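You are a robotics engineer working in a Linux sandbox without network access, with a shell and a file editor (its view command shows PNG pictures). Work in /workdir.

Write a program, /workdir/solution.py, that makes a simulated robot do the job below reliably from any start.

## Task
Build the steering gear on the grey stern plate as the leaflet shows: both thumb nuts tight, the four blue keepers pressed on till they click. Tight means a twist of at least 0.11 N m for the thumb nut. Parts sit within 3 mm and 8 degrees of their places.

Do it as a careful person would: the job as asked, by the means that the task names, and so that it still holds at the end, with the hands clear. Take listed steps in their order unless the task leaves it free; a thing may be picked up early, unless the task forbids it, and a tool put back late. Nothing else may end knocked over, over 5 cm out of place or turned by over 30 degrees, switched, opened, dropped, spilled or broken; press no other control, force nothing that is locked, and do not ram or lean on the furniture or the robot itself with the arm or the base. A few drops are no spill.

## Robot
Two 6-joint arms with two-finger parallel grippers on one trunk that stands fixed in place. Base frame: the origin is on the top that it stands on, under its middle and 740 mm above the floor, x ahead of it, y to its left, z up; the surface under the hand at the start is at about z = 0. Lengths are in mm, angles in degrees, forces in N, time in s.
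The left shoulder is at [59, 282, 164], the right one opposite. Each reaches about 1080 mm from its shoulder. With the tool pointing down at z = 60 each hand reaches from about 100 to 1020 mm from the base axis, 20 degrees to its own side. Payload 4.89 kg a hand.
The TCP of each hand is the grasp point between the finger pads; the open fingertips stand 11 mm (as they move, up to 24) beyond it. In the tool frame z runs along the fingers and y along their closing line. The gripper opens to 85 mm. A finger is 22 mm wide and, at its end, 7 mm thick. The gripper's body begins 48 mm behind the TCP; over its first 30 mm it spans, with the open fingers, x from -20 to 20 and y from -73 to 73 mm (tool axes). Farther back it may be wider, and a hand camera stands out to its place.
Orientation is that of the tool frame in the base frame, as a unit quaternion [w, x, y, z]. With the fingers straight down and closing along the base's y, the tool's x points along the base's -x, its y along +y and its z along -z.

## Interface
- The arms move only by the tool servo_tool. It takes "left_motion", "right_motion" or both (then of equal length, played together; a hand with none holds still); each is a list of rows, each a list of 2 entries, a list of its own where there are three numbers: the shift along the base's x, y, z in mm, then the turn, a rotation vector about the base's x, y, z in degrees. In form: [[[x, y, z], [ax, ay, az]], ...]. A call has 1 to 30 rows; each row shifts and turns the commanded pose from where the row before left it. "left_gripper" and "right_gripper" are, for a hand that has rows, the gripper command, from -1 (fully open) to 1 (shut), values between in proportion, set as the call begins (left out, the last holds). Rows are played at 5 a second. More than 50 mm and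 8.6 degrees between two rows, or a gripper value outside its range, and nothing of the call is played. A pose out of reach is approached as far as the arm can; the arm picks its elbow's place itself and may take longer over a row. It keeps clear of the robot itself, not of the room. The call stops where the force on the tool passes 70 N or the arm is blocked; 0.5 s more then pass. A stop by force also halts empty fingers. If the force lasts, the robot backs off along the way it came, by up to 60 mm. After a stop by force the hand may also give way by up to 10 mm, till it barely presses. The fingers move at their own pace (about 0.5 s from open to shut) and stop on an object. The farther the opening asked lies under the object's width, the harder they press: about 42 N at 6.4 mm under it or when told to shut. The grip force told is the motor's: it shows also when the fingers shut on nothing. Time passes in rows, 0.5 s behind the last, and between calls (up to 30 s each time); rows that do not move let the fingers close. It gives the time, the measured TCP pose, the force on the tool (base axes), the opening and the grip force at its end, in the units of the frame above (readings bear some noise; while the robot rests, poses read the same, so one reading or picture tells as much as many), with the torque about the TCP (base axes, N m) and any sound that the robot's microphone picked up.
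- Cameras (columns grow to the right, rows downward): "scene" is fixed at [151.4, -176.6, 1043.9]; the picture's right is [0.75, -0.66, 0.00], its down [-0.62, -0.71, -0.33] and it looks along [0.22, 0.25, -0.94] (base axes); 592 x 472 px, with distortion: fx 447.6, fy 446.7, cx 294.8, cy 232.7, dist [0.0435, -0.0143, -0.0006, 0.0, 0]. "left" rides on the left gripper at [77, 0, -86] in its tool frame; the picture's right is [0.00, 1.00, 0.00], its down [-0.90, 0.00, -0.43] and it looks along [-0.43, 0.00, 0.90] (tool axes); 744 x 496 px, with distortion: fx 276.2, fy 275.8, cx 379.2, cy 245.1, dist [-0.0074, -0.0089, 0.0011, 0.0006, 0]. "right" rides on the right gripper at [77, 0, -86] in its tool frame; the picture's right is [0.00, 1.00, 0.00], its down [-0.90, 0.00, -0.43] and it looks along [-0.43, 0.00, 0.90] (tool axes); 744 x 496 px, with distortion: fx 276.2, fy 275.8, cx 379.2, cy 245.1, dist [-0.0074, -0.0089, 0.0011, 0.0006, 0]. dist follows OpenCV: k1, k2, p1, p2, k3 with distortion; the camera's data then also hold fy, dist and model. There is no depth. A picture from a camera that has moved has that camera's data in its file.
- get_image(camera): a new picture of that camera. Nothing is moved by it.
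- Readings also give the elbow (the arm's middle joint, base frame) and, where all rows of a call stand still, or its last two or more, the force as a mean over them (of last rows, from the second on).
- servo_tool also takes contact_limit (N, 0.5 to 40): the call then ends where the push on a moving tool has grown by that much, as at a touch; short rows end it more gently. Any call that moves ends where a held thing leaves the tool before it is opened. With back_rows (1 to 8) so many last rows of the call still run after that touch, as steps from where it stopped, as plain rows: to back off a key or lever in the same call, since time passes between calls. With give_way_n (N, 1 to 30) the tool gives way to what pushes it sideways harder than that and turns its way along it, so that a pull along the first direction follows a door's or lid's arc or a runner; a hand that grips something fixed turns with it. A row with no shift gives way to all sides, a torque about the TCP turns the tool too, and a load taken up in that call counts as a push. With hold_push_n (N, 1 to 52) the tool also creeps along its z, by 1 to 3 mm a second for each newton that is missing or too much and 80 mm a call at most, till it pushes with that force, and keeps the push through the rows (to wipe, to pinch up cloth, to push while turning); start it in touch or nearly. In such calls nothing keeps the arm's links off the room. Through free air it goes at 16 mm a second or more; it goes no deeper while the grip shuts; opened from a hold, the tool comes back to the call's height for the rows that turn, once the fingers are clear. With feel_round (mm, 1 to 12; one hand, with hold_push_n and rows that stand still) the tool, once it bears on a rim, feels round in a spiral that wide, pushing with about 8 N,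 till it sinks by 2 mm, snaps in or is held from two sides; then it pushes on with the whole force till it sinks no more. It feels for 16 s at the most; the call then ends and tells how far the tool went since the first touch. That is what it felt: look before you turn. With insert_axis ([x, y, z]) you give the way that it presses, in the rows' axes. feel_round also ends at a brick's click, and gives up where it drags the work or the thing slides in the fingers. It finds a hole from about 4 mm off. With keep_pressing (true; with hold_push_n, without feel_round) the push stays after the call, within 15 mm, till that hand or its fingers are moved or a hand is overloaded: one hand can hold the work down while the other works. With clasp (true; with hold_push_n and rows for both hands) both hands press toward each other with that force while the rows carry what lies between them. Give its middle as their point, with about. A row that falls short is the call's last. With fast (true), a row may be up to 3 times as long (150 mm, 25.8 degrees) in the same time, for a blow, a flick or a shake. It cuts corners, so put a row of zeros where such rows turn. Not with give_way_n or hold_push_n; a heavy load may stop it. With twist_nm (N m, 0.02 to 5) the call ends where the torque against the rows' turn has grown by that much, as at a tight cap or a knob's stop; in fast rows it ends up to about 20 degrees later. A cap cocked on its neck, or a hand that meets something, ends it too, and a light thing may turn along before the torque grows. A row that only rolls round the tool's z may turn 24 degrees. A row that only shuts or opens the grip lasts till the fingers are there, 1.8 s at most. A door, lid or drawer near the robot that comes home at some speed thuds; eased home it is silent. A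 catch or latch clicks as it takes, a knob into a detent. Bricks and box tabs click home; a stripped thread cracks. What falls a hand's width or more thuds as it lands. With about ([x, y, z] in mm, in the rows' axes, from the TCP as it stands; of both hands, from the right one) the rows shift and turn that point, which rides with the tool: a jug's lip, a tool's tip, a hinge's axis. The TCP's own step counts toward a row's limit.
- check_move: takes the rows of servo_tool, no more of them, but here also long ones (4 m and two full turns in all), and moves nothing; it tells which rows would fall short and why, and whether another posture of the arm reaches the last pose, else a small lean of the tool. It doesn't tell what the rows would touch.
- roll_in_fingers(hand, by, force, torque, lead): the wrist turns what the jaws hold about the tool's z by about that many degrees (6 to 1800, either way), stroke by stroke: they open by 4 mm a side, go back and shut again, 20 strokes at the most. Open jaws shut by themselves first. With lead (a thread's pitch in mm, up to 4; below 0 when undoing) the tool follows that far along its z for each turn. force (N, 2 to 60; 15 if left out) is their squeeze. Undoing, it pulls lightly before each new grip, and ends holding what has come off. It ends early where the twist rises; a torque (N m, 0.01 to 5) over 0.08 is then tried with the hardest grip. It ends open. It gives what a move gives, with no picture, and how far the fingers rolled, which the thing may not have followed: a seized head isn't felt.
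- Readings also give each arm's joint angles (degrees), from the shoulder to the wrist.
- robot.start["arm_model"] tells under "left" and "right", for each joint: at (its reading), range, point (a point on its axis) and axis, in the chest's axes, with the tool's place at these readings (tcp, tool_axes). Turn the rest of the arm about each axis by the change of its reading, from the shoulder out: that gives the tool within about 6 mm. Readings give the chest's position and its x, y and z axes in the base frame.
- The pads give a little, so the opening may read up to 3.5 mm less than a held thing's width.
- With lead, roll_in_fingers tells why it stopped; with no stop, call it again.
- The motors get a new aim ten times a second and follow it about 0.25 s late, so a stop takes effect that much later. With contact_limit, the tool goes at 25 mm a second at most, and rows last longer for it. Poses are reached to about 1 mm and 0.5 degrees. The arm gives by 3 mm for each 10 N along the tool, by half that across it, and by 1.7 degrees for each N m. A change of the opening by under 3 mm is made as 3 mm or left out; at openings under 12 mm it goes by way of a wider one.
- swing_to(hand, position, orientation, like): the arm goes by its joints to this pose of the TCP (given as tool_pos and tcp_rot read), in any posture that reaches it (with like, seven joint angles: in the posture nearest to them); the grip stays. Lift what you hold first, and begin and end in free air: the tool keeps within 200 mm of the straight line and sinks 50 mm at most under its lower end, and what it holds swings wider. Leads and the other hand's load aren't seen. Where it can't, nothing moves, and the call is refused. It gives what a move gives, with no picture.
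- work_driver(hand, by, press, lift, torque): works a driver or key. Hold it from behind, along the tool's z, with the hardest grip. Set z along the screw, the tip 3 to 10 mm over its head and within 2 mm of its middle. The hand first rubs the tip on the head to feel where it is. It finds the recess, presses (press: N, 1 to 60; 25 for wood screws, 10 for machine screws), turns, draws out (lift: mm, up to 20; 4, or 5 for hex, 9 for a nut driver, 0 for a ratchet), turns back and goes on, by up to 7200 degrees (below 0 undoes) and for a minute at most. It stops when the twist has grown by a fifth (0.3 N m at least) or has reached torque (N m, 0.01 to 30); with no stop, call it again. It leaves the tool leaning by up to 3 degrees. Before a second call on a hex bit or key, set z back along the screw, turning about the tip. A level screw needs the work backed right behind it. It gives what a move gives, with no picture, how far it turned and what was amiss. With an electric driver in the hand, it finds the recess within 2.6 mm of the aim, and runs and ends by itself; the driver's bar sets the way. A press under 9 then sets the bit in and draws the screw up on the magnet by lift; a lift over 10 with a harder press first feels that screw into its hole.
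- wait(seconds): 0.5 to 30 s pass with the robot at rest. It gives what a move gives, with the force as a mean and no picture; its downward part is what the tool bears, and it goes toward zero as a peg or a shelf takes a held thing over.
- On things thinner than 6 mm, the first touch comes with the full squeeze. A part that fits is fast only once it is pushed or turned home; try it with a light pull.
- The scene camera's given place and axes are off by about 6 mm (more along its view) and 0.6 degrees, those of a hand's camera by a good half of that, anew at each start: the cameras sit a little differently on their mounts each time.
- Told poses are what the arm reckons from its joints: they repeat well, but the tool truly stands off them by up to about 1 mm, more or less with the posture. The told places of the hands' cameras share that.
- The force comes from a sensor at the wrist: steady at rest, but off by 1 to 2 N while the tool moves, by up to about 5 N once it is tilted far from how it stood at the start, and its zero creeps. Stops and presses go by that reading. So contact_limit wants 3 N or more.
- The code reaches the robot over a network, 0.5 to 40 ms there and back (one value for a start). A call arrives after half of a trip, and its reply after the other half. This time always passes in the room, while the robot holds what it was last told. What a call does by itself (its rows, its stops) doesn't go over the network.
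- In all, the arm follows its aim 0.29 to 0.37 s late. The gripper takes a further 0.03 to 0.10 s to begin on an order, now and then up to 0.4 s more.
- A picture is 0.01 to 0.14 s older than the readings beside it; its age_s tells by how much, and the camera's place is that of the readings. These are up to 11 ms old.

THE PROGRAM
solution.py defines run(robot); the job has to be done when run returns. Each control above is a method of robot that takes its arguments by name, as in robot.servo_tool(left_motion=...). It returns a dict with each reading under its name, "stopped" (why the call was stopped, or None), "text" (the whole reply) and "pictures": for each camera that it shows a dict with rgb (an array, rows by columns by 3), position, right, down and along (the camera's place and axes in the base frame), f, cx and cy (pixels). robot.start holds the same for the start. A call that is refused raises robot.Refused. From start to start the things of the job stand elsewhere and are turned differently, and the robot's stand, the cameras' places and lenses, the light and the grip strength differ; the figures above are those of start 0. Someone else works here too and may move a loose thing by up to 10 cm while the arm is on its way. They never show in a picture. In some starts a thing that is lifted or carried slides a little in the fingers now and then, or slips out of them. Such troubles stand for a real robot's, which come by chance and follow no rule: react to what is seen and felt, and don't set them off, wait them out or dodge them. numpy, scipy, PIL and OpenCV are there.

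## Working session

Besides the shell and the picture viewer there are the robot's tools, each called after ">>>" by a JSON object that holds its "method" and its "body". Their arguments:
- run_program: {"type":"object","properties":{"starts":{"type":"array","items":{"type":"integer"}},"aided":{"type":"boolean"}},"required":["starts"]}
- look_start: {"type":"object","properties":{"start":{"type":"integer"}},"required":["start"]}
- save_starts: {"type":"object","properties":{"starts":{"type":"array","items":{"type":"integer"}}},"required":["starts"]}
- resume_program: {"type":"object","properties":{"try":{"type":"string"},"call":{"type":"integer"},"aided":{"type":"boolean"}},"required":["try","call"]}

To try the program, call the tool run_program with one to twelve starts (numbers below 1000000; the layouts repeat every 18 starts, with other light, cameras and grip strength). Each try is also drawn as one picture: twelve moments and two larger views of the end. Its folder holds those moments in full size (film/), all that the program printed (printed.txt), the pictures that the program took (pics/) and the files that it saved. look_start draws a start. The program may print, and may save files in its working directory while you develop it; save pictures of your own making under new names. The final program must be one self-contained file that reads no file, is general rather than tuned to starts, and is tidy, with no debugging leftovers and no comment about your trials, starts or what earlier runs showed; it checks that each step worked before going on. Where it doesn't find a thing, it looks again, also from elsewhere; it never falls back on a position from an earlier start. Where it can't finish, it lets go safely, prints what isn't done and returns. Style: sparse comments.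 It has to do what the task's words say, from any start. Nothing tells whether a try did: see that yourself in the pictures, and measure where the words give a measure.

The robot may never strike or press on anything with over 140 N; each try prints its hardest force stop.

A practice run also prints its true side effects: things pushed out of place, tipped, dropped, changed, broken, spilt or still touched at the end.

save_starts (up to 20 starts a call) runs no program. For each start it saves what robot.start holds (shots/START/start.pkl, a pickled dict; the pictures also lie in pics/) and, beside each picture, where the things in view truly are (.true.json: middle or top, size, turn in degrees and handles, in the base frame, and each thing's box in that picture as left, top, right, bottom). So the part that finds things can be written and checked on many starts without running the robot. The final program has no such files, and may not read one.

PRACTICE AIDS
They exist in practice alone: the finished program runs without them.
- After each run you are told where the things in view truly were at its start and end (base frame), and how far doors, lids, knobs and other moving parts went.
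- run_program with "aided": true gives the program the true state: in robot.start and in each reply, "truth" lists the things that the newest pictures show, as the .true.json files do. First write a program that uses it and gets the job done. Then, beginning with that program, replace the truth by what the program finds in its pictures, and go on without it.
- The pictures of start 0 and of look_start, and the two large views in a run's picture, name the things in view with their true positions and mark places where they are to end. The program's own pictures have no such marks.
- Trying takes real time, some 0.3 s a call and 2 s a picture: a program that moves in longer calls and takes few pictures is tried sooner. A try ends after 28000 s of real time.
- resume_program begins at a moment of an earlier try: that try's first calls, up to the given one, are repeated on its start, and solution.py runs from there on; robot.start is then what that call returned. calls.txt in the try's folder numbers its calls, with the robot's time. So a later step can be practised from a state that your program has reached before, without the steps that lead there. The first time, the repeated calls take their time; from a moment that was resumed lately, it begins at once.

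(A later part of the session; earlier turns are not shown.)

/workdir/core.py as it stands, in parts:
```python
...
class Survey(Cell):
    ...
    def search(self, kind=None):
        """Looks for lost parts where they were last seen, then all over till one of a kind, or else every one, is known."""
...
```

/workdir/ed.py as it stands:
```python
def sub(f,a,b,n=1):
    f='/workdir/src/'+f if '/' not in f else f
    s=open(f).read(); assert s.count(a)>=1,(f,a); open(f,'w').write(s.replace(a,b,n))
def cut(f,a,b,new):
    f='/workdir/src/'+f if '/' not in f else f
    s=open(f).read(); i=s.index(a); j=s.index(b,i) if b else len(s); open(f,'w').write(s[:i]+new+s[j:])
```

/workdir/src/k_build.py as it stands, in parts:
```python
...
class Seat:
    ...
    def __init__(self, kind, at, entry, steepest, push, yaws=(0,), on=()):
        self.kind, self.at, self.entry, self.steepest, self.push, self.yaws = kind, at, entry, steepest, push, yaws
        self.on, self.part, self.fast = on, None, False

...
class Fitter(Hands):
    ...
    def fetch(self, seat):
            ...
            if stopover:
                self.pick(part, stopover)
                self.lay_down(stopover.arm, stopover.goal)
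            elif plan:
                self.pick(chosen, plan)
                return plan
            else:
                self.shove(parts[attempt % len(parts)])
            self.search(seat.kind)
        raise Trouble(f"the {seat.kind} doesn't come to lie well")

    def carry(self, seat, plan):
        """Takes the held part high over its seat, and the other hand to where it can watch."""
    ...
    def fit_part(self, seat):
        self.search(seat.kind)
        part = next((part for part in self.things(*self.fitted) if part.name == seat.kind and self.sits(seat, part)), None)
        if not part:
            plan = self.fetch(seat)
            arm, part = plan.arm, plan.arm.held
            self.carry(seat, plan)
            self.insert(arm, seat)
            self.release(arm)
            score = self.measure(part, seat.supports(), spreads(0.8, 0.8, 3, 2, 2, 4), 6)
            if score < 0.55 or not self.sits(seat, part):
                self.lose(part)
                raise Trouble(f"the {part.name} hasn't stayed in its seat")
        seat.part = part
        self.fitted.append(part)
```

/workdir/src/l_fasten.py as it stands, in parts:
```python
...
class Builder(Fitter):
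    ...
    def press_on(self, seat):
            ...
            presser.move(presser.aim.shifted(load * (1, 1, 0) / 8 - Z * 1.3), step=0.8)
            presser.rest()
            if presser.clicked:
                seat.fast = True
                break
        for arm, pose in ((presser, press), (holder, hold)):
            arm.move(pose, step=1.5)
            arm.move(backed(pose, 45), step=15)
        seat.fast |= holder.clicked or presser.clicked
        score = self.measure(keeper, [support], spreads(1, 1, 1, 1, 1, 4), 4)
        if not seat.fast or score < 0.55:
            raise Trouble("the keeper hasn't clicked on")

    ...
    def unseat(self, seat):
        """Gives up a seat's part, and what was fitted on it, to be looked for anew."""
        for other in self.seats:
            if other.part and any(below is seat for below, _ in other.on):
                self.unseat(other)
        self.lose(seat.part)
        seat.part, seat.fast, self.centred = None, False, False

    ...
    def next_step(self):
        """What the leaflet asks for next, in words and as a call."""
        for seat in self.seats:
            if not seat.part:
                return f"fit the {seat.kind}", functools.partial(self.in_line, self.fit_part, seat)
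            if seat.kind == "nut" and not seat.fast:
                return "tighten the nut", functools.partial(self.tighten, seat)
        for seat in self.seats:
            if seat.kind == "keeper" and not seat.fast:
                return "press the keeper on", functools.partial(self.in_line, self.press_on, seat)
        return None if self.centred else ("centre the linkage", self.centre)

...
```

```bash
cd /workdir && for s in 7 9 11 12 14; do echo == $s; awk '/STEP centre/{f=1} f' runs/025_start$s/log.txt | grep -E "REVIEW|straighten|PRINT|STEP|grip<take" | sed -E "s/ (left|right) joints allow.*//; s/ +/ /g; s/ser 0.*(bus [^b]*bus)/\1/; s/ T\[[^]]*\]//; s/ tie .*drag//; s/tie [^]]*\] dra [^]]*\]//" | cut -c1-330; done
```

```text
== 7
STEP centre the linkage call 1875 t 2546.1 cpu 247
REVIEW r140 4 bus 0.82 [-0.4 48.5 36.8] bus 0.73 [ 0.4 -50.4 35.1] red 0.85 [-0.5 49.3 64. ] y-0.7 t1.2 gre 0.83 [ -0.5 -50.3 63.7] y0.3 t2.7 hor 0.84 [-100.2 26.2 64.1] y-0.8 t1.7  kee 0.87 [-40.3 49.8 73.7] kee 0.91 [-40.8 -50.6 72.6] kee 0.90 [-70.8 -50.6 71.1] kee 0.91 [-69.7 25.9 73.6]
#1895 2574s l serv grip<take p[-47.29 -0.65 166.99] F[-0.3 0.6 -1.2] g24.9/0.1 
#1899 2582s l wait take<straighten p[ -5.56 -51.32 180.07] F[-0.5 0.4 0.8] g24.9/0.0 
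#1902 2584s l wait take<straighten p[ -2.49 -50.84 122.06] F[-0.8 0.2 1.4] g24.9/0.1 
#1907 2589s l serv grip<take p[ -1.41 -50.5 89.45] F[-0.5 0. 1.6] g15.9/44.7 
#1908 2590s l serv straighten<centre p[ 1.99 -50.39 90.34] F[-3.9 -0.5 1. ] g15.9/44.8 
#1909 2592s l serv feel<straighten p[ 1.99 -50.28 89.14] F[-1.4 -0.1 0.7] g15.9/44.3 stopped in row 5 (left hand): TOUCH
#1910 2593s l serv straighten<centre p[ 1.99 -50.28 89.14] F[-0.9 -0.2 0.7] g15.9/44.8 
#1912 2595s l serv release<straighten p[ 1.53 -50.3 101.34] F[-0.3 0.4 0.5] g25.2/0.0 
#1913 2596s l serv release<straighten p[ 1.62 -50.23 124.14] F[-0.1 0. 0.3] g25.2/0.0 
REVIEW r143 4 bus 0.83 [-0.3 48.3 36.4] bus 0.78 [ 0.9 -50.2 35.9] red 0.86 [-0.6 49.2 63.8] y-0.7 t0.7 gre 0.84 [ 0.4 -50.1 63.8] y0.2 t1.1 hor 0.86 [-100.4 26.1 64.5] y-0.8 t3.3  kee 0.87 [-40.4 49.8 73.8] kee 0.91 [-39.7 -50.3 73.6] kee 0.91 [-69.8 -50.4 72.9] kee 0.92 [-69.7 25.9 73.2]
STEP None call 1930 t 2619.1 cpu 253
PRINT The steering gear is built.
== 9
STEP centre the linkage call 2108 t 2996.9 cpu 309
REVIEW r149 4 bus 0.79 [-0.3 49.8 37.1] bus 0.82 [ -0.5 -50. 35.9] red 0.88 [-0.3 49.6 64. ] y-0.5 t0.6 gre 0.85 [ -1.1 -50.2 63.9] y-0.7 t3.0 hor 0.86 [-99.7 26.2 63.8] y0.3 t0.9  kee 0.86 [-40.2 49.9 73.6] kee 0.91 [-41.6 -49.8 72.4] kee 0.88 [-71.5 -49.3 70.8] kee 0.91 [-69.6 26.5 74.2]
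#2128 3027s l serv grip<take p[-47.42 -1.04 167.28] F[ 0.9 -0.7 -1. ] g25.0/0.1 
#2132 3035s l wait take<straighten p[ -6.3 -51.31 180.75] F[ 0.1 0.3 -1.3] g25.0/0.0 
#2135 3038s l wait take<straighten p[ -4.29 -50.79 122.54] F[ 0. -0.1 -0.7] g25.0/0.0 
#2140 3043s l serv grip<take p[ -2.39 -50.63 91.54] F[ 0.6 1. -1. ] g16.0/42.7 
#2141 3045s l serv straighten<centre p[ 0.81 -49.83 92.13] F[-4.4 0.4 -2.7] g16.0/42.9 
#2142 3047s l serv feel<straighten p[ 1.11 -49.92 91.23] F[-2.8 0.4 -1.2] g16.0/42.6 stopped in row 5 (left hand): TOUCH
#2143 3048s l serv straighten<centre p[ 1.11 -49.92 91.23] F[-0.1 0. -1.5] g16.0/42.5 
#2145 3050s l serv release<straighten p[ 0.74 -49.85 103.03] F[ 0.2 0. -1.7] g25.7/0.0 
#2146 3051s l serv release<straighten p[ 0.92 -49.89 125.93] F[ 0.4 -0.1 -1.3] g25.7/0.1 
REVIEW r152 4 bus 0.79 [-0.2 49.8 37.1] bus 0.78 [ -0.5 -50.1 35.9] red 0.88 [-0.3 49.7 63.6] y-0.4 t0.4 gre 0.85 [ -1.1 -50.6 63.8] y-0.7 t2.8 hor 0.86 [-100.3 26.5 64. ] y0.1 t1.5  kee 0.87 [-40.1 50.1 73.5] kee 0.90 [-41.5 -50.1 72.4] kee 0.91 [-71.4 -49.8 70.7] kee 0.91 [-69.9 26.5 73.7]
#2164 3079s l serv grip<take p[-47.52 -0.74 166.58] F[ 1. 0.2 -1. ] g25.7/0.1 
#2168 3087s l wait take<straighten p[ -6.5 -51.51 181.05] F[ 0.4 0.2 -1.2] g25.7/0.0 
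#2171 3089s l wait take<straighten p[ -3.79 -50.69 123.24] F[ 0.1 0.4 -1.3] g25.7/0.0 
#2176 3095s l serv grip<take p[ -1.7 -50.53 90.63] F[ 0.2 2.5 -0.5] g16.0/42.7 
#2177 3096s l serv straighten<centre p[ 1.61 -49.72 91.32] F[-4.6 0.3 -1.5] g16.0/42.6 
#2178 3098s l serv feel<straighten p[ 2.1 -49.62 90.22] F[-3.1 0.6 -0.7] g16.0/43.3 stopped in row 5 (left hand): TOUCH
#2179 3099s l serv straighten<centre p[ 2.1 -49.62 90.22] F[-0.6 0.1 -1.2] g16.0/42.9 
#2181 3101s l serv release<straighten p[ 2.14 -49.44 102.52] F[ 0.2 -0.1 -1.4] g25.7/0.1 
#2182 3102s l serv release<straighten p[ 2.42 -49.69 125.42] F[-0.2 0. -0.8] g25.7/0.0 
REVIEW r155 4 bus 0.80 [-0.3 49.8 36.5] bus 0.75 [ -0.4 -50.3 35.7] red 0.86 [-0.3 49.7 63.7] y0.0 t0.4 gre 0.85 [ -1.2 -50.2 63.9] y0.6 t2.8 hor 0.86 [-100.4 26.3 64. ] y-0.5 t1.5  kee 0.87 [-40.1 49.6 73.5] kee 0.91 [-41.5 -50.7 72.3] kee 0.91 [-71.5 -51. 70.5] kee 0.92 [-70. 26.1 73.8]
#2200 3130s l serv grip<take p[-47.02 -1.13 166.68] F[ 0.6 0. -0.7] g25.7/0.1 
#2204 3138s l wait take<straighten p[ -6.7 -51.21 181.05] F[ 0.2 0.3 -1.3] g25.7/0.1 
#2207 3141s l wait take<straighten p[ -3.89 -50.39 123.24] F[-0.4 0.5 -1.3] g25.7/0.1 
#2212 3146s l serv grip<take p[ -1.6 -50.43 90.73] F[ 0.2 1.1 -1.1] g16.0/42.9 
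#2213 3148s l serv straighten<centre p[ 1.8 -49.52 91.22] F[-4.7 2. -0.8] g16.0/42.4 
#2214 3150s l serv feel<straighten p[ 2. -49.62 90.32] F[-3.4 1.2 0. ] g16.0/42.8 stopped in row 5 (left hand): TOUCH
#2215 3150s l serv straighten<centre p[ 1.9 -49.52 90.32] F[-1.2 0.7 -1. ] g16.0/43.2 
#2217 3153s l serv release<straighten p[ 2.14 -49.54 101.92] F[ 0.3 0.3 -0.8] g25.7/0.0 
#2218 3154s l serv release<straighten p[ 2.31 -49.79 124.82] F[ 0.2 0.1 -1. ] g25.7/0.1 
REVIEW r158 4 bus 0.79 [-0.2 49.7 36.6] bus 0.79 [ -0.4 -50.3 35.8] red 0.87 [-0.2 49.6 63.7] y-0.2 t0.7 gre 0.85 [ -1.1 -50.5 64. ] y-0.7 t2.9 hor 0.86 [-100.3 26.5 64. ] y-0.3 t1.6  kee 0.88 [-40.1 49.7 73.6] kee 0.92 [-41.4 -50.1 72.3] kee 0.91 [-71.5 -49.9 70.5] kee 0.90 [-70. 26.2 73.8]
STEP None call 2235 t 3177.3 cpu 328
PRINT The steering gear is built.
== 11
STEP centre the linkage call 1280 t 1776.9 cpu 183
REVIEW r100 4 bus 0.83 [-0.2 49.4 35.7] bus 0.79 [ -0.6 -50. 35.7] red 0.87 [-0.4 49.6 63.9] y-2.0 t1.5 gre 0.86 [ -1.1 -50.3 63.8] y-0.0 t3.1 hor 0.85 [-99.1 25.5 63.7] y0.5 t1.1  kee 0.88 [-40.4 51. 73.6] kee 0.92 [-41.6 -50.4 72.3] kee 0.90 [-71.5 -50.4 70.6] kee 0.91 [-69.2 25.8 74.2]
#1300 1809s l serv grip<take p[-47.26 -0.79 166.86] F[-1.3 0. 0.5] g24.8/0.1 
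#1304 1817s l wait take<straighten p[ -7.1 -51.01 180.71] F[-0.2 0.3 0.2] g24.8/0.0 
#1307 1819s l wait take<straighten p[ -4.41 -50.89 123.1 ] F[-0.4 0.6 0.5] g24.8/0.1 
#1312 1825s l serv grip<take p[ -2.33 -50.53 91. ] F[-0.1 2.1 0.8] g15.8/45.1 
#1313 1826s l serv straighten<centre p[ 1.38 -49.63 92.48] F[-3.4 0.1 -0.4] g15.8/45.1 
#1314 1828s l serv feel<straighten p[ 1.37 -49.92 90.58] F[-1.3 0.3 0.4] g15.8/44.8 stopped in row 5 (left hand): TOUCH
#1315 1829s l serv straighten<centre p[ 1.37 -49.92 90.58] F[-1. 0.7 0.3] g15.8/44.7 
#1317 1832s l serv release<straighten p[ 1.21 -49.75 102.19] F[-0.7 0.7 0.2] g25.6/0.1 
#1318 1833s l serv release<straighten p[ 1.5 -50.1 125.58] F[-0.1 0.2 0.4] g25.6/0.1 
REVIEW r103 4 bus 0.82 [-0.4 49.6 36.9] bus 0.77 [ -0.6 -50. 36.6] red 0.88 [-0.5 49.5 63.6] y-0.1 t1.3 gre 0.85 [ -1.1 -50.5 63.7] y-0.0 t3.0 hor 0.86 [-99.8 25.8 63.9] y-0.4 t1.5  kee 0.88 [-40.3 49.6 73.5] kee 0.91 [-41.4 -50.5 72.4] kee 0.92 [-71.5 -50.5 70.8] kee 0.92 [-69.3 25.6 73.7]
#1336 1861s l serv grip<take p[-47.56 -1.49 166.76] F[-1.3 0. 0.7] g25.2/0.0 
#1340 1869s l wait take<straighten p[ -6.6 -51.61 182.21] F[-0.4 0.4 0.7] g25.2/0.0 
#1343 1872s l wait take<straighten p[ -4.31 -51.09 123.7 ] F[-0.6 0.2 0.5] g25.2/0.1 
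#1348 1878s l serv grip<take p[ -2.02 -50.83 92.19] F[0.9 2.2 1.2] g15.8/44.2 
#1349 1879s l serv straighten<centre p[ 1.58 -50.03 93.38] F[-3.2 0.8 -0.8] g15.8/45.2 
#1350 1881s l serv feel<straighten p[ 1.58 -50.13 91.88] F[-1.2 0.6 0.3] g15.8/44.7 stopped in row 5 (left hand): TOUCH
#1351 1882s l serv straighten<centre p[ 1.58 -50.13 91.88] F[-1.2 0.2 0.4] g15.8/45.3 
#1353 1884s l serv release<straighten p[ 1.32 -49.95 103.78] F[-0.5 0.3 0.1] g25.6/0.1 
#1354 1885s l serv release<straighten p[ 1.5 -50. 126.48] F[-0.4 0.1 0.1] g25.6/0.1 
REVIEW r106 4 bus 0.80 [-0.4 49.3 35.2] bus 0.77 [ -0.5 -50.3 36. ] red 0.87 [-0.4 49.6 63.7] y0.0 t1.0 gre 0.85 [ -1. -50.5 63.8] y0.3 t3.0 hor 0.87 [-99.8 25.8 64.1] y-0.2 t1.7  kee 0.87 [-40.3 49.6 73.7] kee 0.91 [-41.4 -50.9 72.5] kee 0.90 [-71.4 -51. 70.8] kee 0.93 [-69.4 25.7 73.7]
#1372 1914s l serv grip<take p[-47.27 -1.69 166.56] F[-1.4 0.1 0.4] g25.6/0.0 
#1376 1922s l wait take<straighten p[ -6.5 -52.51 180.71] F[-0.8 0.3 -0.2] g25.6/0.2 
#1379 1924s l wait take<straighten p[ -4.41 -51.49 123.3 ] F[-0.6 -0.4 0.6] g25.6/0.1 
#1384 1930s l serv grip<take p[ -2.13 -50.73 91. ] F[-0.3 0.6 0.6] g15.8/44.8 
#1385 1931s l serv straighten<centre p[ 1.17 -49.83 91.49] F[-5.9 1.2 -0.9] g15.8/44.8 
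#1386 1933s l serv feel<straighten p[ 1.47 -49.72 91.18] F[-3.5 1.5 0.4] g15.8/45.3 stopped in row 4 (left hand): TOUCH
#1387 1934s l serv straighten<centre p[ 1.47 -49.82 91.18] F[-1.2 0.2 0.7] g15.8/45.2 
#1389 1936s l serv release<straighten p[ 1.12 -49.95 103.49] F[-1.1 -0.1 0.1] g25.6/0.0 
#1390 1937s l serv release<straighten p[ 1.9 -49.1 126.38] F[-0.5 0. -0.2] g25.6/0.0 
REVIEW r109 4 bus 0.84 [-0.3 49.5 37.1] bus 0.74 [ -0.6 -50. 36.4] red 0.87 [-0.5 49.5 63.7] y0.2 t1.0 gre 0.85 [ -1.2 -50.6 63.8] y-0.1 t3.0 hor 0.86 [-99.8 25.8 64. ] y-0.5 t1.4  kee 0.87 [-40.4 49.5 73.5] kee 0.91 [-41.5 -50.5 72.3] kee 0.91 [-71.5 -50.7 70.5] kee 0.92 [-69.5 25.5 73.8]
#1408 1964s l serv grip<take p[-47.36 -1.09 166.86] F[-0.9 -0.1 0.6] g25.6/0.0 
#1412 1972s l wait take<straighten p[ -7.2 -51.91 181.01] F[-0.8 0.2 0.4] g25.2/0.1 
#1415 1975s l wait take<straighten p[ -4.51 -51.79 122.6 ] F[-0.3 0. 0.7] g25.2/0.1 
#1420 1980s l serv grip<take p[ -1.93 -50.63 90.99] F[0.2 1.7 0.6] g15.8/45.3 
#1421 1982s l serv straighten<centre p[ 0.87 -50.03 91.59] F[-6. 1. 0.] g15.8/44.7 
#1422 1984s l serv feel<straighten p[ 1.37 -49.92 90.58] F[-3.8 2.5 0.6] g15.8/44.7 stopped in row 5 (left hand): TOUCH
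#1423 1984s l serv straighten<centre p[ 1.27 -50.02 90.58] F[-1.6 0.4 0.7] g15.8/45.3 
#1425 1987s l serv release<straighten p[ 1.11 -49.95 102.19] F[-0.7 -0.1 0.2] g25.6/0.1 
#1426 1988s l serv release<straighten p[ 1.8 -50.2 125.68] F[-0.3 0.1 0.4] g25.6/0.1 
REVIEW r112 4 bus 0.82 [-0.3 49.4 36.6] bus 0.74 [ -0.5 -50. 36.3] red 0.86 [-0.4 49.5 63.7] y-0.4 t1.2 gre 0.85 [ -1.2 -50.3 63.8] y-0.3 t3.1 hor 0.85 [-99.9 25.8 64. ] y0.4 t1.4  kee 0.89 [-40.3 49.9 73.6] kee 0.92 [-41.5 -50.1 72.3] kee 0.91 [-71.5 -50. 70.5] kee 0.92 [-69.5 25.9 73.8]
#1444 2015s l serv grip<take p[-47.16 -0.59 166.66] F[-1.2 -0.4 0.8] g25.6/0.1 
#1448 2023s l wait take<straighten p[ -7.3 -51.91 180.71] F[-0.4 0. 0.4] g25.2/0.0 
#1451 2025s l wait take<straighten p[ -4.11 -51.69 123.2 ] F[-0.3 0.5 0.9] g25.2/0.1 
#1456 2031s l serv grip<take p[ -2.03 -50.82 90.89] F[-0.3 0.9 1.1] g15.8/44.3 
#1457 2032s l serv straighten<centre p[ 1.27 -50.13 91.58] F[-5.4 1.3 0.4] g15.8/44.7 
#1458 2034s l serv feel<straighten p[ 1.47 -50.12 90.88] F[-4.3 2.6 0.5] g15.8/44.6 stopped in row 5 (left hand): TOUCH
#1459 2035s l serv straighten<centre p[ 1.47 -50.12 90.88] F[-4.3 2.5 1. ] g15.8/44.5 
#1461 2038s l serv release<straighten p[ 2.02 -50.25 102.88] F[-0.8 -0.2 0.6] g25.6/0.0 
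#1462 2039s l serv release<straighten p[ 2. -50.4 125.48] F[-0.5 0.3 0.3] g25.6/0.1 
REVIEW r115 4 bus 0.80 [-0.4 49.6 37. ] bus 0.79 [ -0.5 -50.4 35.8] red 0.87 [-0.5 49.5 63.7] y-0.6 t1.3 gre 0.85 [ -1.2 -50.8 63.9] y-0.3 t3.7 hor 0.86 [-99.8 25.8 64. ] y-0.0 t1.5  kee 0.89 [-40.3 49.9 73.6] kee 0.91 [-41.7 -50.7 72. ] kee 0.91 [-71.9 -50.6 70. ] kee 0.92 [-69.5 25.8 73.9]
#1480 2066s l serv grip<take p[-47.46 -1.19 166.66] F[-1.5 -0.1 0.7] g25.6/0.1 
#1484 2074s l wait take<straighten p[ -8.3 -53.51 180.81] F[-0.9 0.2 0.4] g25.6/0.0 
#1487 2076s l wait take<straighten p[ -4.61 -52.19 122.7 ] F[-0.2 -0.1 1.1] g25.2/0.1 
#1492 2082s l serv grip<take p[ -2.23 -51.23 91.09] F[0.2 1.5 1.1] g15.8/44.9 
#1493 2084s l serv straighten<centre p[ 1.97 -50.13 91.58] F[-6. 0.9 0.8] g15.8/45.0 
#1494 2086s l serv feel<straighten p[ 2.07 -50.02 90.78] F[-3.5 1.6 0.8] g15.8/44.9 stopped in row 5 (left hand): TOUCH
#1495 2086s l serv straighten<centre p[ 2.07 -50.02 90.78] F[-1.4 0. 0.2] g15.8/44.7 
#1497 2089s l serv release<straighten p[ 1.81 -50.05 102.48] F[-0.7 0.1 0.7] g25.6/0.0 
#1498 2090s l serv release<straighten p[ 2.4 -50.49 125.28] F[-0.5 0.3 0.2] g25.6/0.1 
REVIEW r118 4 bus 0.81 [-0.3 49.5 36.6] bus 0.77 [ -0.4 -50.5 35.7] red 0.87 [-0.4 49.5 63.6] y-0.7 t1.5 gre 0.85 [ -1.1 -50.9 64. ] y-1.0 t4.2 hor 0.85 [-99.7 25.8 64. ] y0.7 t2.1  kee 0.89 [-40.3 50. 73.6] kee 0.91 [-41.7 -50.5 71.8] kee 0.91 [-71.7 -50. 69.5] kee 0.92 [-69.6 26. 74.5]
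PRINT Trouble while trying to centre the linkage: the gear doesn't stand amidships
STEP centre the linkage call 1519 t 2119.7 cpu 211
REVIEW r119 4 bus 0.84 [-0.3 49.2 35.6] bus 0.73 [ -0.4 -50.1 36. ] red 0.86 [-0.5 49.6 63.7] y-0.5 t1.2 gre 0.87 [ -1.1 -50.9 64. ] y-0.9 t4.3 hor 0.85 [-99.7 25.8 64. ] y0.8 t2.2  kee 0.87 [-40.4 50. 73.7] kee 0.92 [-41.6 -50.5 71.8] kee 0.91 [-71.7 -50.3 69.5] kee 0.92 [-69.6 26. 74.5]
STEP centre the linkage call 1536 t 2140.9 cpu 213
REVIEW r120 4 bus 0.85 [-0.3 49.7 36.5] bus 0.74 [ -0.4 -50.3 36.1] red 0.86 [-0.4 49.5 63.6] y-0.6 t1.2 gre 0.85 [ -1.1 -50.9 63.9] y-0.9 t4.1 hor 0.86 [-99.7 25.8 64. ] y0.8 t2.3  kee 0.87 [-40.4 50.1 73.6] kee 0.92 [-41.7 -50.5 71.8] kee 0.91 [-71.7 -50.1 69.5] kee 0.90 [-69.6 26.1 74.4]
#1554 2167s l serv grip<take p[-47.66 -1.39 166.86] F[-1. -0.2 1. ] g25.6/0.1 
#1558 2175s l wait take<straighten p[ -9.1 -53.51 180.92] F[-0.5 0.3 0.2] g25.6/0.1 
#1561 2178s l wait take<straighten p[ -5.01 -52.49 122.9 ] F[-0.4 0.2 0.6] g25.2/0.0 
#1566 2184s l serv grip<take p[ -2.43 -51.73 90.99] F[-0.4 0.6 0.5] g15.8/44.8 
#1567 2185s l serv straighten<centre p[ 2.17 -50.03 91.48] F[-5.2 -0.1 1.3] g15.8/45.4 
#1568 2187s l serv feel<straighten p[ 2.17 -50.12 90.48] F[-2.8 0.7 0.9] g15.8/43.8 stopped in row 5 (left hand): TOUCH
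#1569 2188s l serv straighten<centre p[ 2.27 -50.12 90.48] F[-3.5 1.3 1.4] g15.8/44.8 
#1571 2190s l serv release<straighten p[ 2.31 -49.75 102.58] F[-0.5 -0.3 0. ] g25.6/0.2 
#1572 2191s l serv release<straighten p[ 2.2 -49.99 125.08] F[-0.3 0.2 0.7] g25.6/0.1 
REVIEW r123 4 bus 0.82 [-0.3 49.4 35.5] bus 0.77 [ -0.1 -50.1 36.3] red 0.87 [-0.4 49.6 63.7] y-0.7 t1.2 gre 0.86 [ -0.6 -50.8 64. ] y-1.3 t3.5 hor 0.86 [-99.8 25.7 64. ] y1.4 t1.2  kee 0.87 [-40.3 50.2 73.6] kee 0.93 [-41.1 -50.2 72.3] kee 0.91 [-71. -49.6 70.5] kee 0.92 [-69.4 26.5 73.8]
#1590 2219s l serv grip<take p[-47.16 -1.59 166.76] F[-1. 0. 1.1] g25.2/0.0 
#1594 2227s l wait take<straighten p[ -7.1 -53.11 180.91] F[-0.2 0.3 0.2] g25.2/0.0 
#1597 2229s l wait take<straighten p[ -3.81 -52.19 123. ] F[-0.4 0.2 1.1] g25.2/0.1 
#1602 2235s l serv grip<take p[ -2.13 -50.93 91.09] F[-0.3 0.4 0.8] g15.8/45.1 
#1603 2236s l serv straighten<centre p[ 1.38 -49.83 91.88] F[-3.4 0.3 0.4] g15.8/44.6 
#1604 2238s l serv feel<straighten p[ 1.27 -50.12 90.68] F[-1.2 0.3 0.7] g15.8/44.7 stopped in row 5 (left hand): TOUCH
#1605 2239s l serv straighten<centre p[ 1.27 -50.12 90.68] F[-0.8 0.4 0.6] g15.8/44.7 
#1607 2241s l serv release<straighten p[ 1.22 -50.25 102.78] F[-0.9 0. 0. ] g25.2/0.1 
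#1608 2242s l serv release<straighten p[ 1.2 -50.29 125.28] F[-0.9 0.3 0. ] g25.2/0.1 
REVIEW r126 4 bus 0.82 [-0.3 49.3 35.3] bus 0.78 [ 0.3 -50.6 35.9] red 0.87 [-0.4 49.6 63.6] y-0.7 t0.9 gre 0.84 [ 0.1 -50.8 63.5] y-0.0 t1.2 hor 0.88 [-99.9 25.7 64.1] y1.2 t2.8  kee 0.88 [-40.3 50.2 73.5] kee 0.91 [-40. -50.7 73.3] kee 0.92 [-70. -50.6 72.6] kee 0.91 [-69.2 26.5 73.1]
STEP None call 1625 t 2266.0 cpu 223
PRINT The steering gear is built.
== 12
STEP centre the linkage call 2139 t 3011.5 cpu 328
REVIEW r153 4 bus 0.79 [ 0.5 48.8 36.9] bus 0.74 [ -1. -49.5 37.1] red 0.82 [-0.5 49.5 63.8] y-0.7 t1.4 gre 0.81 [ -1.2 -50.1 63.5] y0.6 t3.0 hor 0.80 [-99.6 25.7 63.9] y0.0 t1.6  kee 0.87 [-40.6 50.1 73.6] kee 0.89 [-41.3 -50.7 72.5] kee 0.88 [-71.3 -50.8 70.7] kee 0.89 [-69.3 25.8 73.9]
#2159 3040s l serv grip<take p[-47.13 -1.65 166.17] F[ 0.1 -1.4 -0.1] g24.8/0.0 
#2163 3048s l wait take<straighten p[ -6.6 -51.37 181.32] F[ 0.1 -0.9 0. ] g24.8/0.0 
#2166 3050s l wait take<straighten p[ -4.76 -51.46 123.41] F[ 0.4 -1.1 0.5] g24.8/0.1 
#2171 3056s l serv grip<take p[ -2.71 -50.75 91.7 ] F[ 0.8 -1.5 0.5] g16.0/42.5 
#2172 3057s l serv straighten<centre p[ 1. -50.84 92.88] F[-3.8 -0.8 0.6] g16.0/42.2 
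#2173 3058s l serv feel<straighten p[ 1.19 -51.13 91.28] F[-4.6 -0.2 2.9] g16.0/41.8 
#2174 3059s l serv straighten<centre p[ 1.19 -51.33 91.28] F[ 0.1 -1.7 0.4] g16.0/42.1 
#2176 3062s l serv release<straighten p[ 1.05 -51.17 102.78] F[ 0. -1.1 0.1] g25.6/0.1 
#2177 3063s l serv release<straighten p[ 1.05 -51.15 126.18] F[ 0.3 -1. -0.2] g25.6/0.0 
REVIEW r156 4 bus 0.78 [ 0.5 48.8 36.9] bus 0.65 [ -0.5 -49.8 36.7] red 0.80 [-0.6 49.3 63.6] y-1.2 t1.5 gre 0.81 [ -1.2 -50.2 63.6] y0.1 t2.9 hor 0.81 [-99.9 25.8 64. ] y-0.5 t1.2  kee 0.87 [-40.5 50.2 73.7] kee 0.89 [-41.3 -50.3 72.4] kee 0.89 [-71.5 -50.3 70.6] kee 0.88 [-69.7 25.7 74.1]
#2195 3091s l serv grip<take p[-47.63 -1.26 166.88] F[ 0.2 -1.3 -0.3] g25.6/0.1 
#2199 3099s l wait take<straighten p[ -7.29 -52.27 181.82] F[ 0.1 -1.1 0.3] g25.6/0.2 
#2202 3101s l wait take<straighten p[ -3.86 -50.96 123.9 ] F[ 0.2 -0.8 0.4] g25.6/0.2 
#2207 3107s l serv grip<take p[ -2.5 -51.45 91.6 ] F[ 0.5 -1.3 1. ] g16.0/41.7 
#2208 3108s l serv straighten<centre p[ 1.1 -51.04 92.18] F[-5. -2.7 0.1] g16.0/41.8 
#2209 3110s l serv feel<straighten p[ 1.19 -51.03 91.08] F[-2.1 -2.5 1.7] g16.0/41.5 
#2210 3110s l serv straighten<centre p[ 1.09 -51.13 91.08] F[-0.2 -1.3 0.6] g16.0/42.3 
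#2212 3113s l serv release<straighten p[ 1.15 -51.27 102.98] F[ 0.1 -1.6 0.3] g25.2/0.1 
#2213 3114s l serv release<straighten p[ 1.05 -51.15 125.88] F[-0.2 -1.1 -0.2] g25.2/0.1 
REVIEW r159 4 bus 0.81 [ 0.4 48.7 36.9] bus 0.68 [ -0.5 -50.2 37.8] red 0.81 [-0.6 49.3 63.6] y-1.2 t1.5 gre 0.81 [ -1.2 -50.4 63.6] y0.1 t3.2 hor 0.80 [-99.8 25.8 64. ] y-0.7 t1.5  kee 0.87 [-40.5 50.3 73.6] kee 0.88 [-41.3 -50.6 72.3] kee 0.88 [-71.5 -50.7 70.2] kee 0.89 [-69.7 25.6 74.1]
#2231 3142s l serv grip<take p[-47.13 -1.65 167.07] F[-0.2 -1.1 -0.1] g25.2/0.0 
#2235 3150s l wait take<straighten p[ -6.89 -52.68 182.71] F[ 0.2 -0.9 0.1] g25.2/0.1 
#2238 3152s l wait take<straighten p[ -5.05 -51.77 124.91] F[ 0.3 -0.9 0.1] g25.2/0.0 
#2243 3158s l serv grip<take p[ -2.8 -51.25 92.8 ] F[ 0.5 -0.9 0.7] g16.0/42.0 
#2244 3159s l serv straighten<centre p[ 1.5 -50.64 94.08] F[-2.6 -1.3 -0.3] g16.0/42.0 
#2245 3161s l serv feel<straighten p[ 1.6 -51.13 92.38] F[-0.1 -1.5 0. ] g16.0/42.1 stopped in row 5 (left hand): TOUCH
#2246 3162s l serv straighten<centre p[ 1.6 -51.03 92.38] F[ 0.1 -1.1 0.5] g16.0/41.7 
#2248 3164s l serv release<straighten p[ 1.35 -50.78 104.58] F[ 0.6 -1.1 -0.1] g25.6/0.1 
#2249 3165s l serv release<straighten p[ 1.76 -51.26 128.08] F[ 0.2 -1.1 0.3] g25.6/0.0 
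REVIEW r162 4 bus 0.78 [ 0.2 48.4 36.7] bus 0.69 [ 0.1 -50. 37.4] red 0.82 [-0.7 49.4 63.5] y-1.0 t1.0 gre 0.81 [ 0.3 -50. 63.5] y0.8 t1.2 hor 0.82 [-100.1 25.6 64.3] y-0.1 t3.5  kee 0.87 [-40.5 50.2 73.7] kee 0.89 [-39.7 -50.6 73.7] kee 0.89 [-69.5 -50.8 72.9] kee 0.91 [-69.3 25.9 73.1]
STEP None call 2266 t 3188.2 cpu 347
PRINT The steering gear is built.
== 14
STEP centre the linkage call 1862 t 2637.8 cpu 254
REVIEW r139 4 bus 0.80 [-0. 49.6 35.1] bus 0.72 [ -0.5 -50.3 36.1] red 0.86 [-0.1 49.7 63.8] y1.0 t1.4 gre 0.83 [ -1.4 -50.9 63.8] y0.2 t3.6 hor 0.85 [-99.6 26.1 63.8] y-1.0 t1.2  kee 0.88 [-40. 49. 73.6] kee 0.91 [-41.8 -51.4 72. ] kee 0.90 [-71.8 -51.4 70. ] kee 0.91 [-69.5 25.8 74.3]
#1882 2666s l serv grip<take p[-47.89 -1.16 166.5 ] F[1.8 1. 0.3] g24.8/0.0 
#1886 2674s l wait take<straighten p[ -7.76 -54.16 180.7 ] F[0.8 0.4 0.4] g24.8/0.0 
#1889 2677s l wait take<straighten p[ -4.83 -52.75 123.1 ] F[0.1 0.5 0.2] g24.8/0.2 
#1894 2682s l serv grip<take p[ -2.72 -51.49 90.99] F[1.1 2.5 0.6] g16.0/33.6 
#1895 2684s l serv straighten<centre p[ 1.87 -49.97 91.88] F[-2.4 1.7 0.5] g16.0/32.5 
#1896 2686s l serv feel<straighten p[ 1.87 -50.07 90.48] F[-3.6 2.6 3.2] g16.0/32.8 
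#1897 2687s l serv straighten<centre p[ 1.87 -50.07 90.48] F[0.1 0.8 0.2] g16.0/33.2 
#1899 2689s l serv release<straighten p[ 1.7 -49.89 102.58] F[0.4 0.3 0. ] g24.5/0.2 
#1900 2690s l serv release<straighten p[ 1.76 -49.82 125.78] F[0.7 0.7 0.4] g24.5/0.1 
REVIEW r142 4 bus 0.74 [-0. 49.7 35.2] bus 0.72 [ -0.4 -50.4 35.1] red 0.85 [-0.2 49.8 63.7] y0.4 t1.4 gre 0.84 [ -0.9 -50.6 64. ] y-1.1 t3.5 hor 0.84 [-100.1 26.3 64.1] y0.9 t1.8  kee 0.87 [-40.1 49.4 73.6] kee 0.90 [-41.4 -50.2 72.1] kee 0.90 [-71.4 -49.6 70.1] kee 0.88 [-69.9 26.8 74.3]
#1918 2717s l serv grip<take p[-47.79 -1.26 166.89] F[1.4 0.9 0.8] g24.5/0.1 
#1922 2725s l wait take<straighten p[ -7.67 -52.86 179.8 ] F[0.1 0.6 0.3] g24.5/0.0 
#1925 2727s l wait take<straighten p[ -4.43 -52.35 122.39] F[ 0.5 -0.3 0.5] g24.5/0.1 
#1930 2733s l serv grip<take p[ -1.63 -50.58 90.19] F[0. 0.7 0.5] g16.0/33.0 
#1931 2734s l serv straighten<centre p[ 2.07 -50.06 90.88] F[-3.6 2.4 0.5] g16.0/32.9 
#1932 2736s l serv feel<straighten p[ 2.16 -49.86 89.58] F[-2.8 2.4 0.9] g16.0/33.0 stopped in row 5 (left hand): TOUCH
#1933 2737s l serv straighten<centre p[ 2.16 -49.86 89.58] F[-0.2 1.3 0.5] g16.0/33.0 
#1935 2739s l serv release<straighten p[ 2.6 -50.08 101.38] F[0.2 0.4 0.3] g24.5/0.2 
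#1936 2740s l serv release<straighten p[ 2.76 -50.21 124.58] F[0.3 0.5 0.4] g24.5/0.0 
REVIEW r145 4 bus 0.79 [-0. 49.8 35.2] bus 0.78 [ -0.4 -50.3 36. ] red 0.86 [-0.2 49.8 63.7] y0.6 t1.2 gre 0.83 [ -1.1 -50.9 64. ] y-0.1 t4.0 hor 0.84 [-100.2 26.3 64. ] y-0.1 t2.0  kee 0.87 [-40.1 49.5 73.5] kee 0.91 [-41.6 -51.2 71.9] kee 0.90 [-71.6 -51. 69.6] kee 0.89 [-70.1 26.1 74.3]
#1954 2768s l serv grip<take p[-47.09 -1.25 166.49] F[1.4 1.1 0.4] g24.5/0.2 
#1958 2776s l wait take<straighten p[ -8.36 -54.26 180.9 ] F[0.2 0.2 0.5] g24.5/0.0 
#1961 2778s l wait take<straighten p[ -4.63 -52.55 123.3 ] F[0. 0.3 0.7] g24.5/0.0 
#1966 2784s l serv grip<take p[ -2.22 -51.29 91.49] F[0.5 3. 1. ] g16.0/33.1 
#1967 2786s l serv straighten<centre p[ 2.07 -50.17 92.28] F[-2. 1.5 0.7] g16.0/33.1 
#1968 2787s l serv feel<straighten p[ 2.17 -50.06 91.28] F[0.3 1. 0.6] g16.0/33.2 stopped in row 5 (left hand): TOUCH
#1969 2788s l serv straighten<centre p[ 2.17 -50.06 91.28] F[0.7 0.7 0.5] g16.0/32.9 
#1971 2791s l serv release<straighten p[ 1.9 -49.78 103.08] F[0.9 1. 0.7] g24.5/0.1 
#1972 2792s l serv release<straighten p[ 2.47 -50.02 126.28] F[0.1 0.4 0.6] g24.5/0.1 
REVIEW r148 4 bus 0.82 [ 0.1 49.9 36.4] bus 0.74 [ -0.3 -50.6 36.8] red 0.85 [-0.2 49.8 63.7] y0.3 t1.1 gre 0.83 [ -1.2 -50.9 64. ] y-1.1 t4.0 hor 0.83 [-100. 26.4 64.1] y0.3 t2.5  kee 0.88 [-40.1 49.7 73.6] kee 0.91 [-41.7 -50.6 71.8] kee 0.90 [-71.7 -50. 69.5] kee 0.90 [-70.1 26.5 74.4]
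#1990 2820s l serv grip<take p[-46.99 -0.85 166.79] F[1.2 1.3 0.2] g24.5/0.1 
#1994 2828s l wait take<straighten p[ -8.56 -54.16 181.9 ] F[-0.2 0.3 0.3] g24.5/0.1 
#1997 2831s l wait take<straighten p[ -5.12 -52.76 124.5 ] F[0.2 0.3 0.8] g24.5/0.0 
#2002 2836s l serv grip<take p[ -2.72 -51.59 91.79] F[0.7 1.2 1.1] g16.0/32.7 
#2003 2838s l serv straighten<centre p[ 1.57 -50.07 92.68] F[-2.7 2.5 0.9] g16.0/32.5 
#2004 2840s l serv feel<straighten p[ 1.67 -49.97 91.18] F[-0.3 1.4 0.6] g16.0/32.2 stopped in row 5 (left hand): TOUCH
#2005 2841s l serv straighten<centre p[ 1.67 -49.97 91.18] F[0. 0.7 0.3] g16.0/32.3 
#2007 2843s l serv release<straighten p[ 1.6 -49.79 102.88] F[0.4 0.5 0.1] g24.5/0.2 
#2008 2844s l serv release<straighten p[ 1.87 -50.02 126.18] F[0.2 0.1 0.2] g24.5/0.0 
REVIEW r151 4 bus 0.77 [-0. 49.6 37.1] bus 0.75 [ -0.3 -50.4 35.2] red 0.84 [ 0. 49.7 63.6] y-0.3 t1.1 gre 0.84 [ -0.8 -50.7 64. ] y-1.0 t3.4 hor 0.86 [-100.2 26.2 64.1] y0.3 t1.5  kee 0.88 [-39.7 49.9 74.1] kee 0.91 [-41.2 -50.4 72.2] kee 0.90 [-71.3 -50. 70.2] kee 0.89 [-70. 26.4 74.1]
#2026 2872s l serv grip<take p[-47.29 -1.26 166.79] F[1.9 1.3 1.1] g24.5/0.1 
#2030 2880s l wait take<straighten p[ -7.06 -53.55 180.7 ] F[0.1 0.9 0.4] g24.5/0.1 
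#2033 2882s l wait take<straighten p[ -4.03 -52.35 121.99] F[0.5 0.3 0.8] g24.5/0.0 
#2038 2888s l serv grip<take p[ -2.13 -51.09 90.09] F[0.6 0.1 1.2] g16.0/32.9 
#2039 2890s l serv straighten<centre p[ 1.47 -50.07 90.78] F[-2. 2. 1.3] g16.0/33.0 
#2040 2891s l serv feel<straighten p[ 1.26 -49.97 89.48] F[-0.3 0.9 1.1] g16.0/32.9 stopped in row 5 (left hand): TOUCH
#2041 2892s l serv straighten<centre p[ 1.26 -49.87 89.48] F[0.2 0.3 1.2] g16.0/32.1 
#2043 2894s l serv release<straighten p[ 1.3 -49.89 101.38] F[0.7 0.4 0.7] g24.5/0.1 
#2044 2896s l serv release<straighten p[ 1.16 -49.82 124.58] F[0.8 0.1 0.4] g24.5/0.2 
REVIEW r154 4 bus 0.77 [-0.2 50. 36.6] bus 0.73 [ -0.3 -50.4 35.7] red 0.86 [-0.1 49.8 63.7] y-0.1 t1.0 gre 0.85 [ -1. -50.9 64.1] y-0.3 t4.0 hor 0.85 [-100.2 26.4 64.1] y-1.3 t2.4  kee 0.89 [-39.9 50. 73.7] kee 0.91 [-41.4 -51. 72. ] kee 0.92 [-71.5 -50.8 69.8] kee 0.91 [-70.1 25.7 74.5]
#2062 2924s l serv grip<take p[-47.8 -0.36 166.6 ] F[1.4 0.8 1.2] g24.5/0.0 
#2066 2932s l wait take<straighten p[ -7.96 -53.76 181.1 ] F[0. 0.2 1. ] g24.5/0.1 
#2069 2935s l wait take<straighten p[ -4.83 -52.15 123.1 ] F[ 0.5 -0.2 1. ] g24.5/0.1 
#2074 2940s l serv grip<take p[ -2.22 -51.49 90.69] F[1.1 2.6 0.9] g16.0/33.1 
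#2075 2942s l serv straighten<centre p[ 1.87 -49.97 91.58] F[-1.5 2.1 1. ] g16.0/32.7 
#2076 2943s l serv feel<straighten p[ 2.27 -50.16 89.88] F[0.1 0.8 0.9] g16.0/32.8 stopped in row 5 (left hand): TOUCH
#2077 2944s l serv straighten<centre p[ 2.27 -50.16 89.88] F[0.4 0.1 1. ] g16.0/33.2 
#2079 2947s l serv release<straighten p[ 2.4 -50.08 102.28] F[0.6 0.6 0.3] g24.5/0.0 
#2080 2948s l serv release<straighten p[ 2.46 -50.02 125.28] F[1. 0. 0.1] g24.5/0.1 
REVIEW r157 4 bus 0.79 [-0.1 49.7 35.4] bus 0.72 [ -0. -50.3 36.2] red 0.86 [-0.2 49.7 63.7] y0.5 t1.3 gre 0.85 [ -0.7 -50.7 64.1] y-0.3 t3.3 hor 0.85 [-100.3 26.3 64.1] y-1.0 t1.6  kee 0.90 [-40.1 49.3 73.7] kee 0.92 [-41.1 -50.8 72.3] kee 0.91 [-71.2 -50.5 70.5] kee 0.92 [-70. 25.8 74. ]
STEP None call 2097 t 2971.6 cpu 282
PRINT The steering gear is built.
```

```bash
cd /workdir && cp -r src src_025 && python3 - <<'E'
from ed import *
sub('src/k_build.py','self.on, self.part, self.fast = on, None, False','self.on, self.part, self.fast, self.presses = on, None, False, 0')
sub('src/k_build.py','''        self.search(seat.kind)
        part = next(''','''        self.search(seat.kind)
        for arm in self.arms:
            arm.clicked = False
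        part = next(''')
sub('src/k_build.py','''        seat.part = part
        self.fitted.append(part)''','''        seat.part, seat.fast = part, seat.kind == "keeper" and any(arm.clicked for arm in self.arms)
        self.fitted.append(part)''')
sub('src/l_fasten.py','''        seat.fast |= holder.clicked or presser.clicked
''','''        seat.fast |= holder.clicked or presser.clicked
        seat.presses += 1
''')
sub('src/l_fasten.py','if seat.kind == "keeper" and not seat.fast:','if seat.kind == "keeper" and not seat.fast and seat.presses < 4:')
sub('src/l_fasten.py','seat.part, seat.fast, self.centred = None, False, False','seat.part, seat.fast, seat.presses, self.centred = None, False, 0, False')
E
for s in 13 15 16; do echo == $s; grep -nE "STEP|PRINT|DROP|SHOVE|TRUTH|FIND|PICK" runs/025_start$s/log.txt | tail -32 | sed -E 's/np.float64//g; s/array//g; s/ +/ /g' | cut -c1-210; done
```

```text
== 13
205:FIND 12 {'servo': 1} []
206:TRUTH servo [([-92.0, -405.0, 24.0], 158), ([49.0, -92.0, 10.0], 0)]
207:PRINT Trouble while trying to fit the servo: no servo is in sight
212:STEP fit the servo call 416 t 440.6 cpu 95
237:FIND 12 {'servo': 1} []
262:FIND 12 {'servo': 1} []
290:FIND 12 {'servo': 1} []
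291:TRUTH servo [([-92.0, -405.0, 24.0], 158), ([49.0, -92.0, 10.0], 0)]
292:PRINT Trouble while trying to fit the servo: no servo is in sight
297:STEP fit the servo call 615 t 620.8 cpu 132
322:FIND 12 {'servo': 1} []
347:FIND 12 {'servo': 1} []
372:FIND 12 {'servo': 1} [('serv', 0.45, ([-83., 370., 40.]), 17)]
382:FIND 4 {'servo': 1} []
383:TRUTH servo [([-92.0, -405.0, 24.0], 158), ([49.0, -92.0, 10.0], 0)]
384:PRINT Trouble while trying to fit the servo: no servo is in sight
390:STEP fit the servo call 817 t 809.9 cpu 176
416:FIND 12 {'servo': 1} []
444:FIND 12 {'servo': 1} []
469:FIND 12 {'servo': 1} [('serv', 0.48, ([ -93., -410., 39.]), 22)]
481:FIND 4 {'servo': 1} []
482:TRUTH servo [([-92.0, -405.0, 24.0], 158), ([49.0, -92.0, 10.0], 0)]
483:PRINT Trouble while trying to fit the servo: no servo is in sight
489:STEP fit the servo call 1027 t 1043.8 cpu 218
500:STEP fit the servo call 1044 t 1067.1 cpu 219
526:FIND 12 {'servo': 1} [('serv', 0.52, ([ -93., -410., 40.]), 22)]
537:FIND 4 {'servo': 1} []
563:FIND 12 {'servo': 1} []
588:FIND 12 {'servo': 1} []
589:TRUTH servo [([-92.0, -405.0, 24.0], 158), ([49.0, -92.0, 10.0], 0)]
590:PRINT Trouble while trying to fit the servo: no servo is in sight
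595:PRINT Not done: a servo isn't fitted; a nut isn't fitted; a nut isn't fitted; a bush isn't fitted; a bush isn't fitted; a red tiller isn't fitted; a green tiller isn't fitted; a horn isn't fitted; a tie bar
== 15
1591:FIND 4 {'drag link': 1} [('drag', 0.76, ([115., -95., 7.]), 90)]
1592:TRUTH drag link [([115.0, -96.0, 7.0], 90)]
1593:SHOVE drag link [115.19 -94.54 6.75]
1612:FIND 4 {'drag link': 1} [('drag', 0.78, ([118., -99., 7.]), 90)]
1613:TRUTH drag link [([118.0, -100.0, 7.0], 90)]
1614:SHOVE drag link [117.83 -99.04 6.81]
1631:FIND 4 {'drag link': 1} [('drag', 0.76, ([ 118., -100., 7.]), 90)]
1632:TRUTH drag link [([118.0, -101.0, 7.0], 90)]
1633:SHOVE drag link [117.55 -99.93 6.8 ]
1650:FIND 4 {'drag link': 1} [('drag', 0.77, ([ 117., -101., 7.]), 89)]
1651:TRUTH drag link [([117.0, -102.0, 7.0], 90)]
1652:SHOVE drag link [ 117.05 -100.64 6.94]
1671:FIND 4 {'drag link': 1} [('drag', 0.77, ([ 117., -101., 7.]), 90)]
1672:TRUTH drag link [([117.0, -103.0, 7.0], 90)]
1673:SHOVE drag link [ 116.87 -101.35 6.91]
1688:FIND 4 {'drag link': 1} [('drag', 0.75, ([ 116., -102., 7.]), 89)]
1689:TRUTH drag link [([116.0, -103.0, 7.0], 90)]
1690:PRINT Trouble while trying to fit the drag link: the drag link doesn't come to lie well
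1695:STEP fit the drag link call 2167 t 3571.1 cpu 398
1707:STEP fit the drag link call 2186 t 3599.5 cpu 402
1708:SHOVE drag link [ 116.38 -102.01 6.77]
1709:PRINT Trouble while trying to fit the drag link: the drag link can't be reached where it lies
1714:STEP fit the drag link call 2190 t 3608.8 cpu 404
1725:STEP fit the drag link call 2207 t 3630.4 cpu 407
1736:FIND 4 {'drag link': 1} [('drag', 0.76, ([ 116., -102., 7.]), 90)]
1737:TRUTH drag link [([116.0, -103.0, 7.0], 90)]
1738:SHOVE drag link [ 116.26 -102.23 6.96]
1753:FIND 4 {'drag link': 1} [('drag', 0.75, ([ 117., -107., 7.]), 90)]
1754:TRUTH drag link [([117.0, -108.0, 7.0], 90)]
1755:SHOVE drag link [ 116.89 -106.94 6.75]
1756:PRINT Trouble while trying to fit the drag link: the drag link can't be reached where it lies
1761:PRINT Not done: a drag link isn't fitted; a keeper isn't fitted; a keeper isn't fitted; a keeper isn't fitted; a keeper isn't fitted; the linkage isn't centred
== 16
587:STEP fit the bush call 723 t 1057.3 cpu 104
597:FIND 4 {'bush': 1} [('bush', 0.78, ([ -40., -261., 7.]), 81)]
598:TRUTH bush [([-1.0, 52.0, 50.0], 0), ([-42.0, -258.0, 7.0], 80)]
599:PICK bush at [ -38.3 -274.24 4.37] left lean 41/40 score 0.13 tip [ 0.89 0. 15.73] to [103.28 107.37 2.35] cpu 106
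629:FIND 4 {'bush': 1} [('bush', 0.89, ([105., 105., 14.]), 0)]
630:TRUTH bush [([-1.0, 52.0, 50.0], 0), ([103.0, 107.0, 14.0], 0)]
631:PICK bush at [105.11 105.22 -0.45] left lean 0/0 score 0.77 tip [ 0. 0. 20.3] to [ -0. -50. 35.6] cpu 109
647:DROP bush 6 12 [ 68.43 35.82 114.41]
650:PRINT Trouble while trying to fit the bush: practice drop: the held thing left the tool
658:STEP fit the bush call 806 t 1168.7 cpu 110
670:STEP fit the bush call 825 t 1196.7 cpu 112
680:FIND 4 {'tie bar': 1, 'bush': 1} [('tie ', 0.67, ([137., -16., 12.]), 18)]
708:FIND 12 {'bush': 1} [('bush', 0.83, ([167., 45., 7.]), 80)]
709:TRUTH bush [([-1.0, 52.0, 50.0], 0), ([165.0, 47.0, 8.0], 79)]
710:SHOVE bush [167.41 44.54 7.17]
711:PRINT Trouble while trying to fit the bush: the bush can't be reached where it lies
716:STEP fit the bush call 898 t 1305.3 cpu 138
725:FIND 4 {'bush': 1} [('bush', 0.87, ([167., 45., 7.]), 79)]
726:TRUTH bush [([-1.0, 52.0, 50.0], 0), ([165.0, 47.0, 8.0], 79)]
727:SHOVE bush [167.35 45.11 7.46]
728:PRINT Trouble while trying to fit the bush: the bush can't be reached where it lies
733:STEP fit the bush call 918 t 1339.4 cpu 150
743:FIND 4 {'bush': 1} [('bush', 0.88, ([168., 45., 7.]), 79)]
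744:TRUTH bush [([-1.0, 52.0, 50.0], 0), ([165.0, 47.0, 8.0], 79)]
745:SHOVE bush [167.52 45.07 7.47]
746:PRINT Trouble while trying to fit the bush: the bush can't be reached where it lies
751:STEP fit the bush call 939 t 1376.7 cpu 161
761:FIND 4 {'bush': 1} [('bush', 0.87, ([167., 45., 7.]), 79)]
762:TRUTH bush [([-1.0, 52.0, 50.0], 0), ([165.0, 47.0, 8.0], 79)]
763:SHOVE bush [167.38 45.04 7.25]
764:PRINT Trouble while trying to fit the bush: the bush can't be reached where it lies
769:PRINT Not done: a bush isn't fitted; a red tiller isn't fitted; a green tiller isn't fitted; a horn isn't fitted; a tie bar isn't fitted; a drag link isn't fitted; a keeper isn't fitted; a keeper isn't fitt
```

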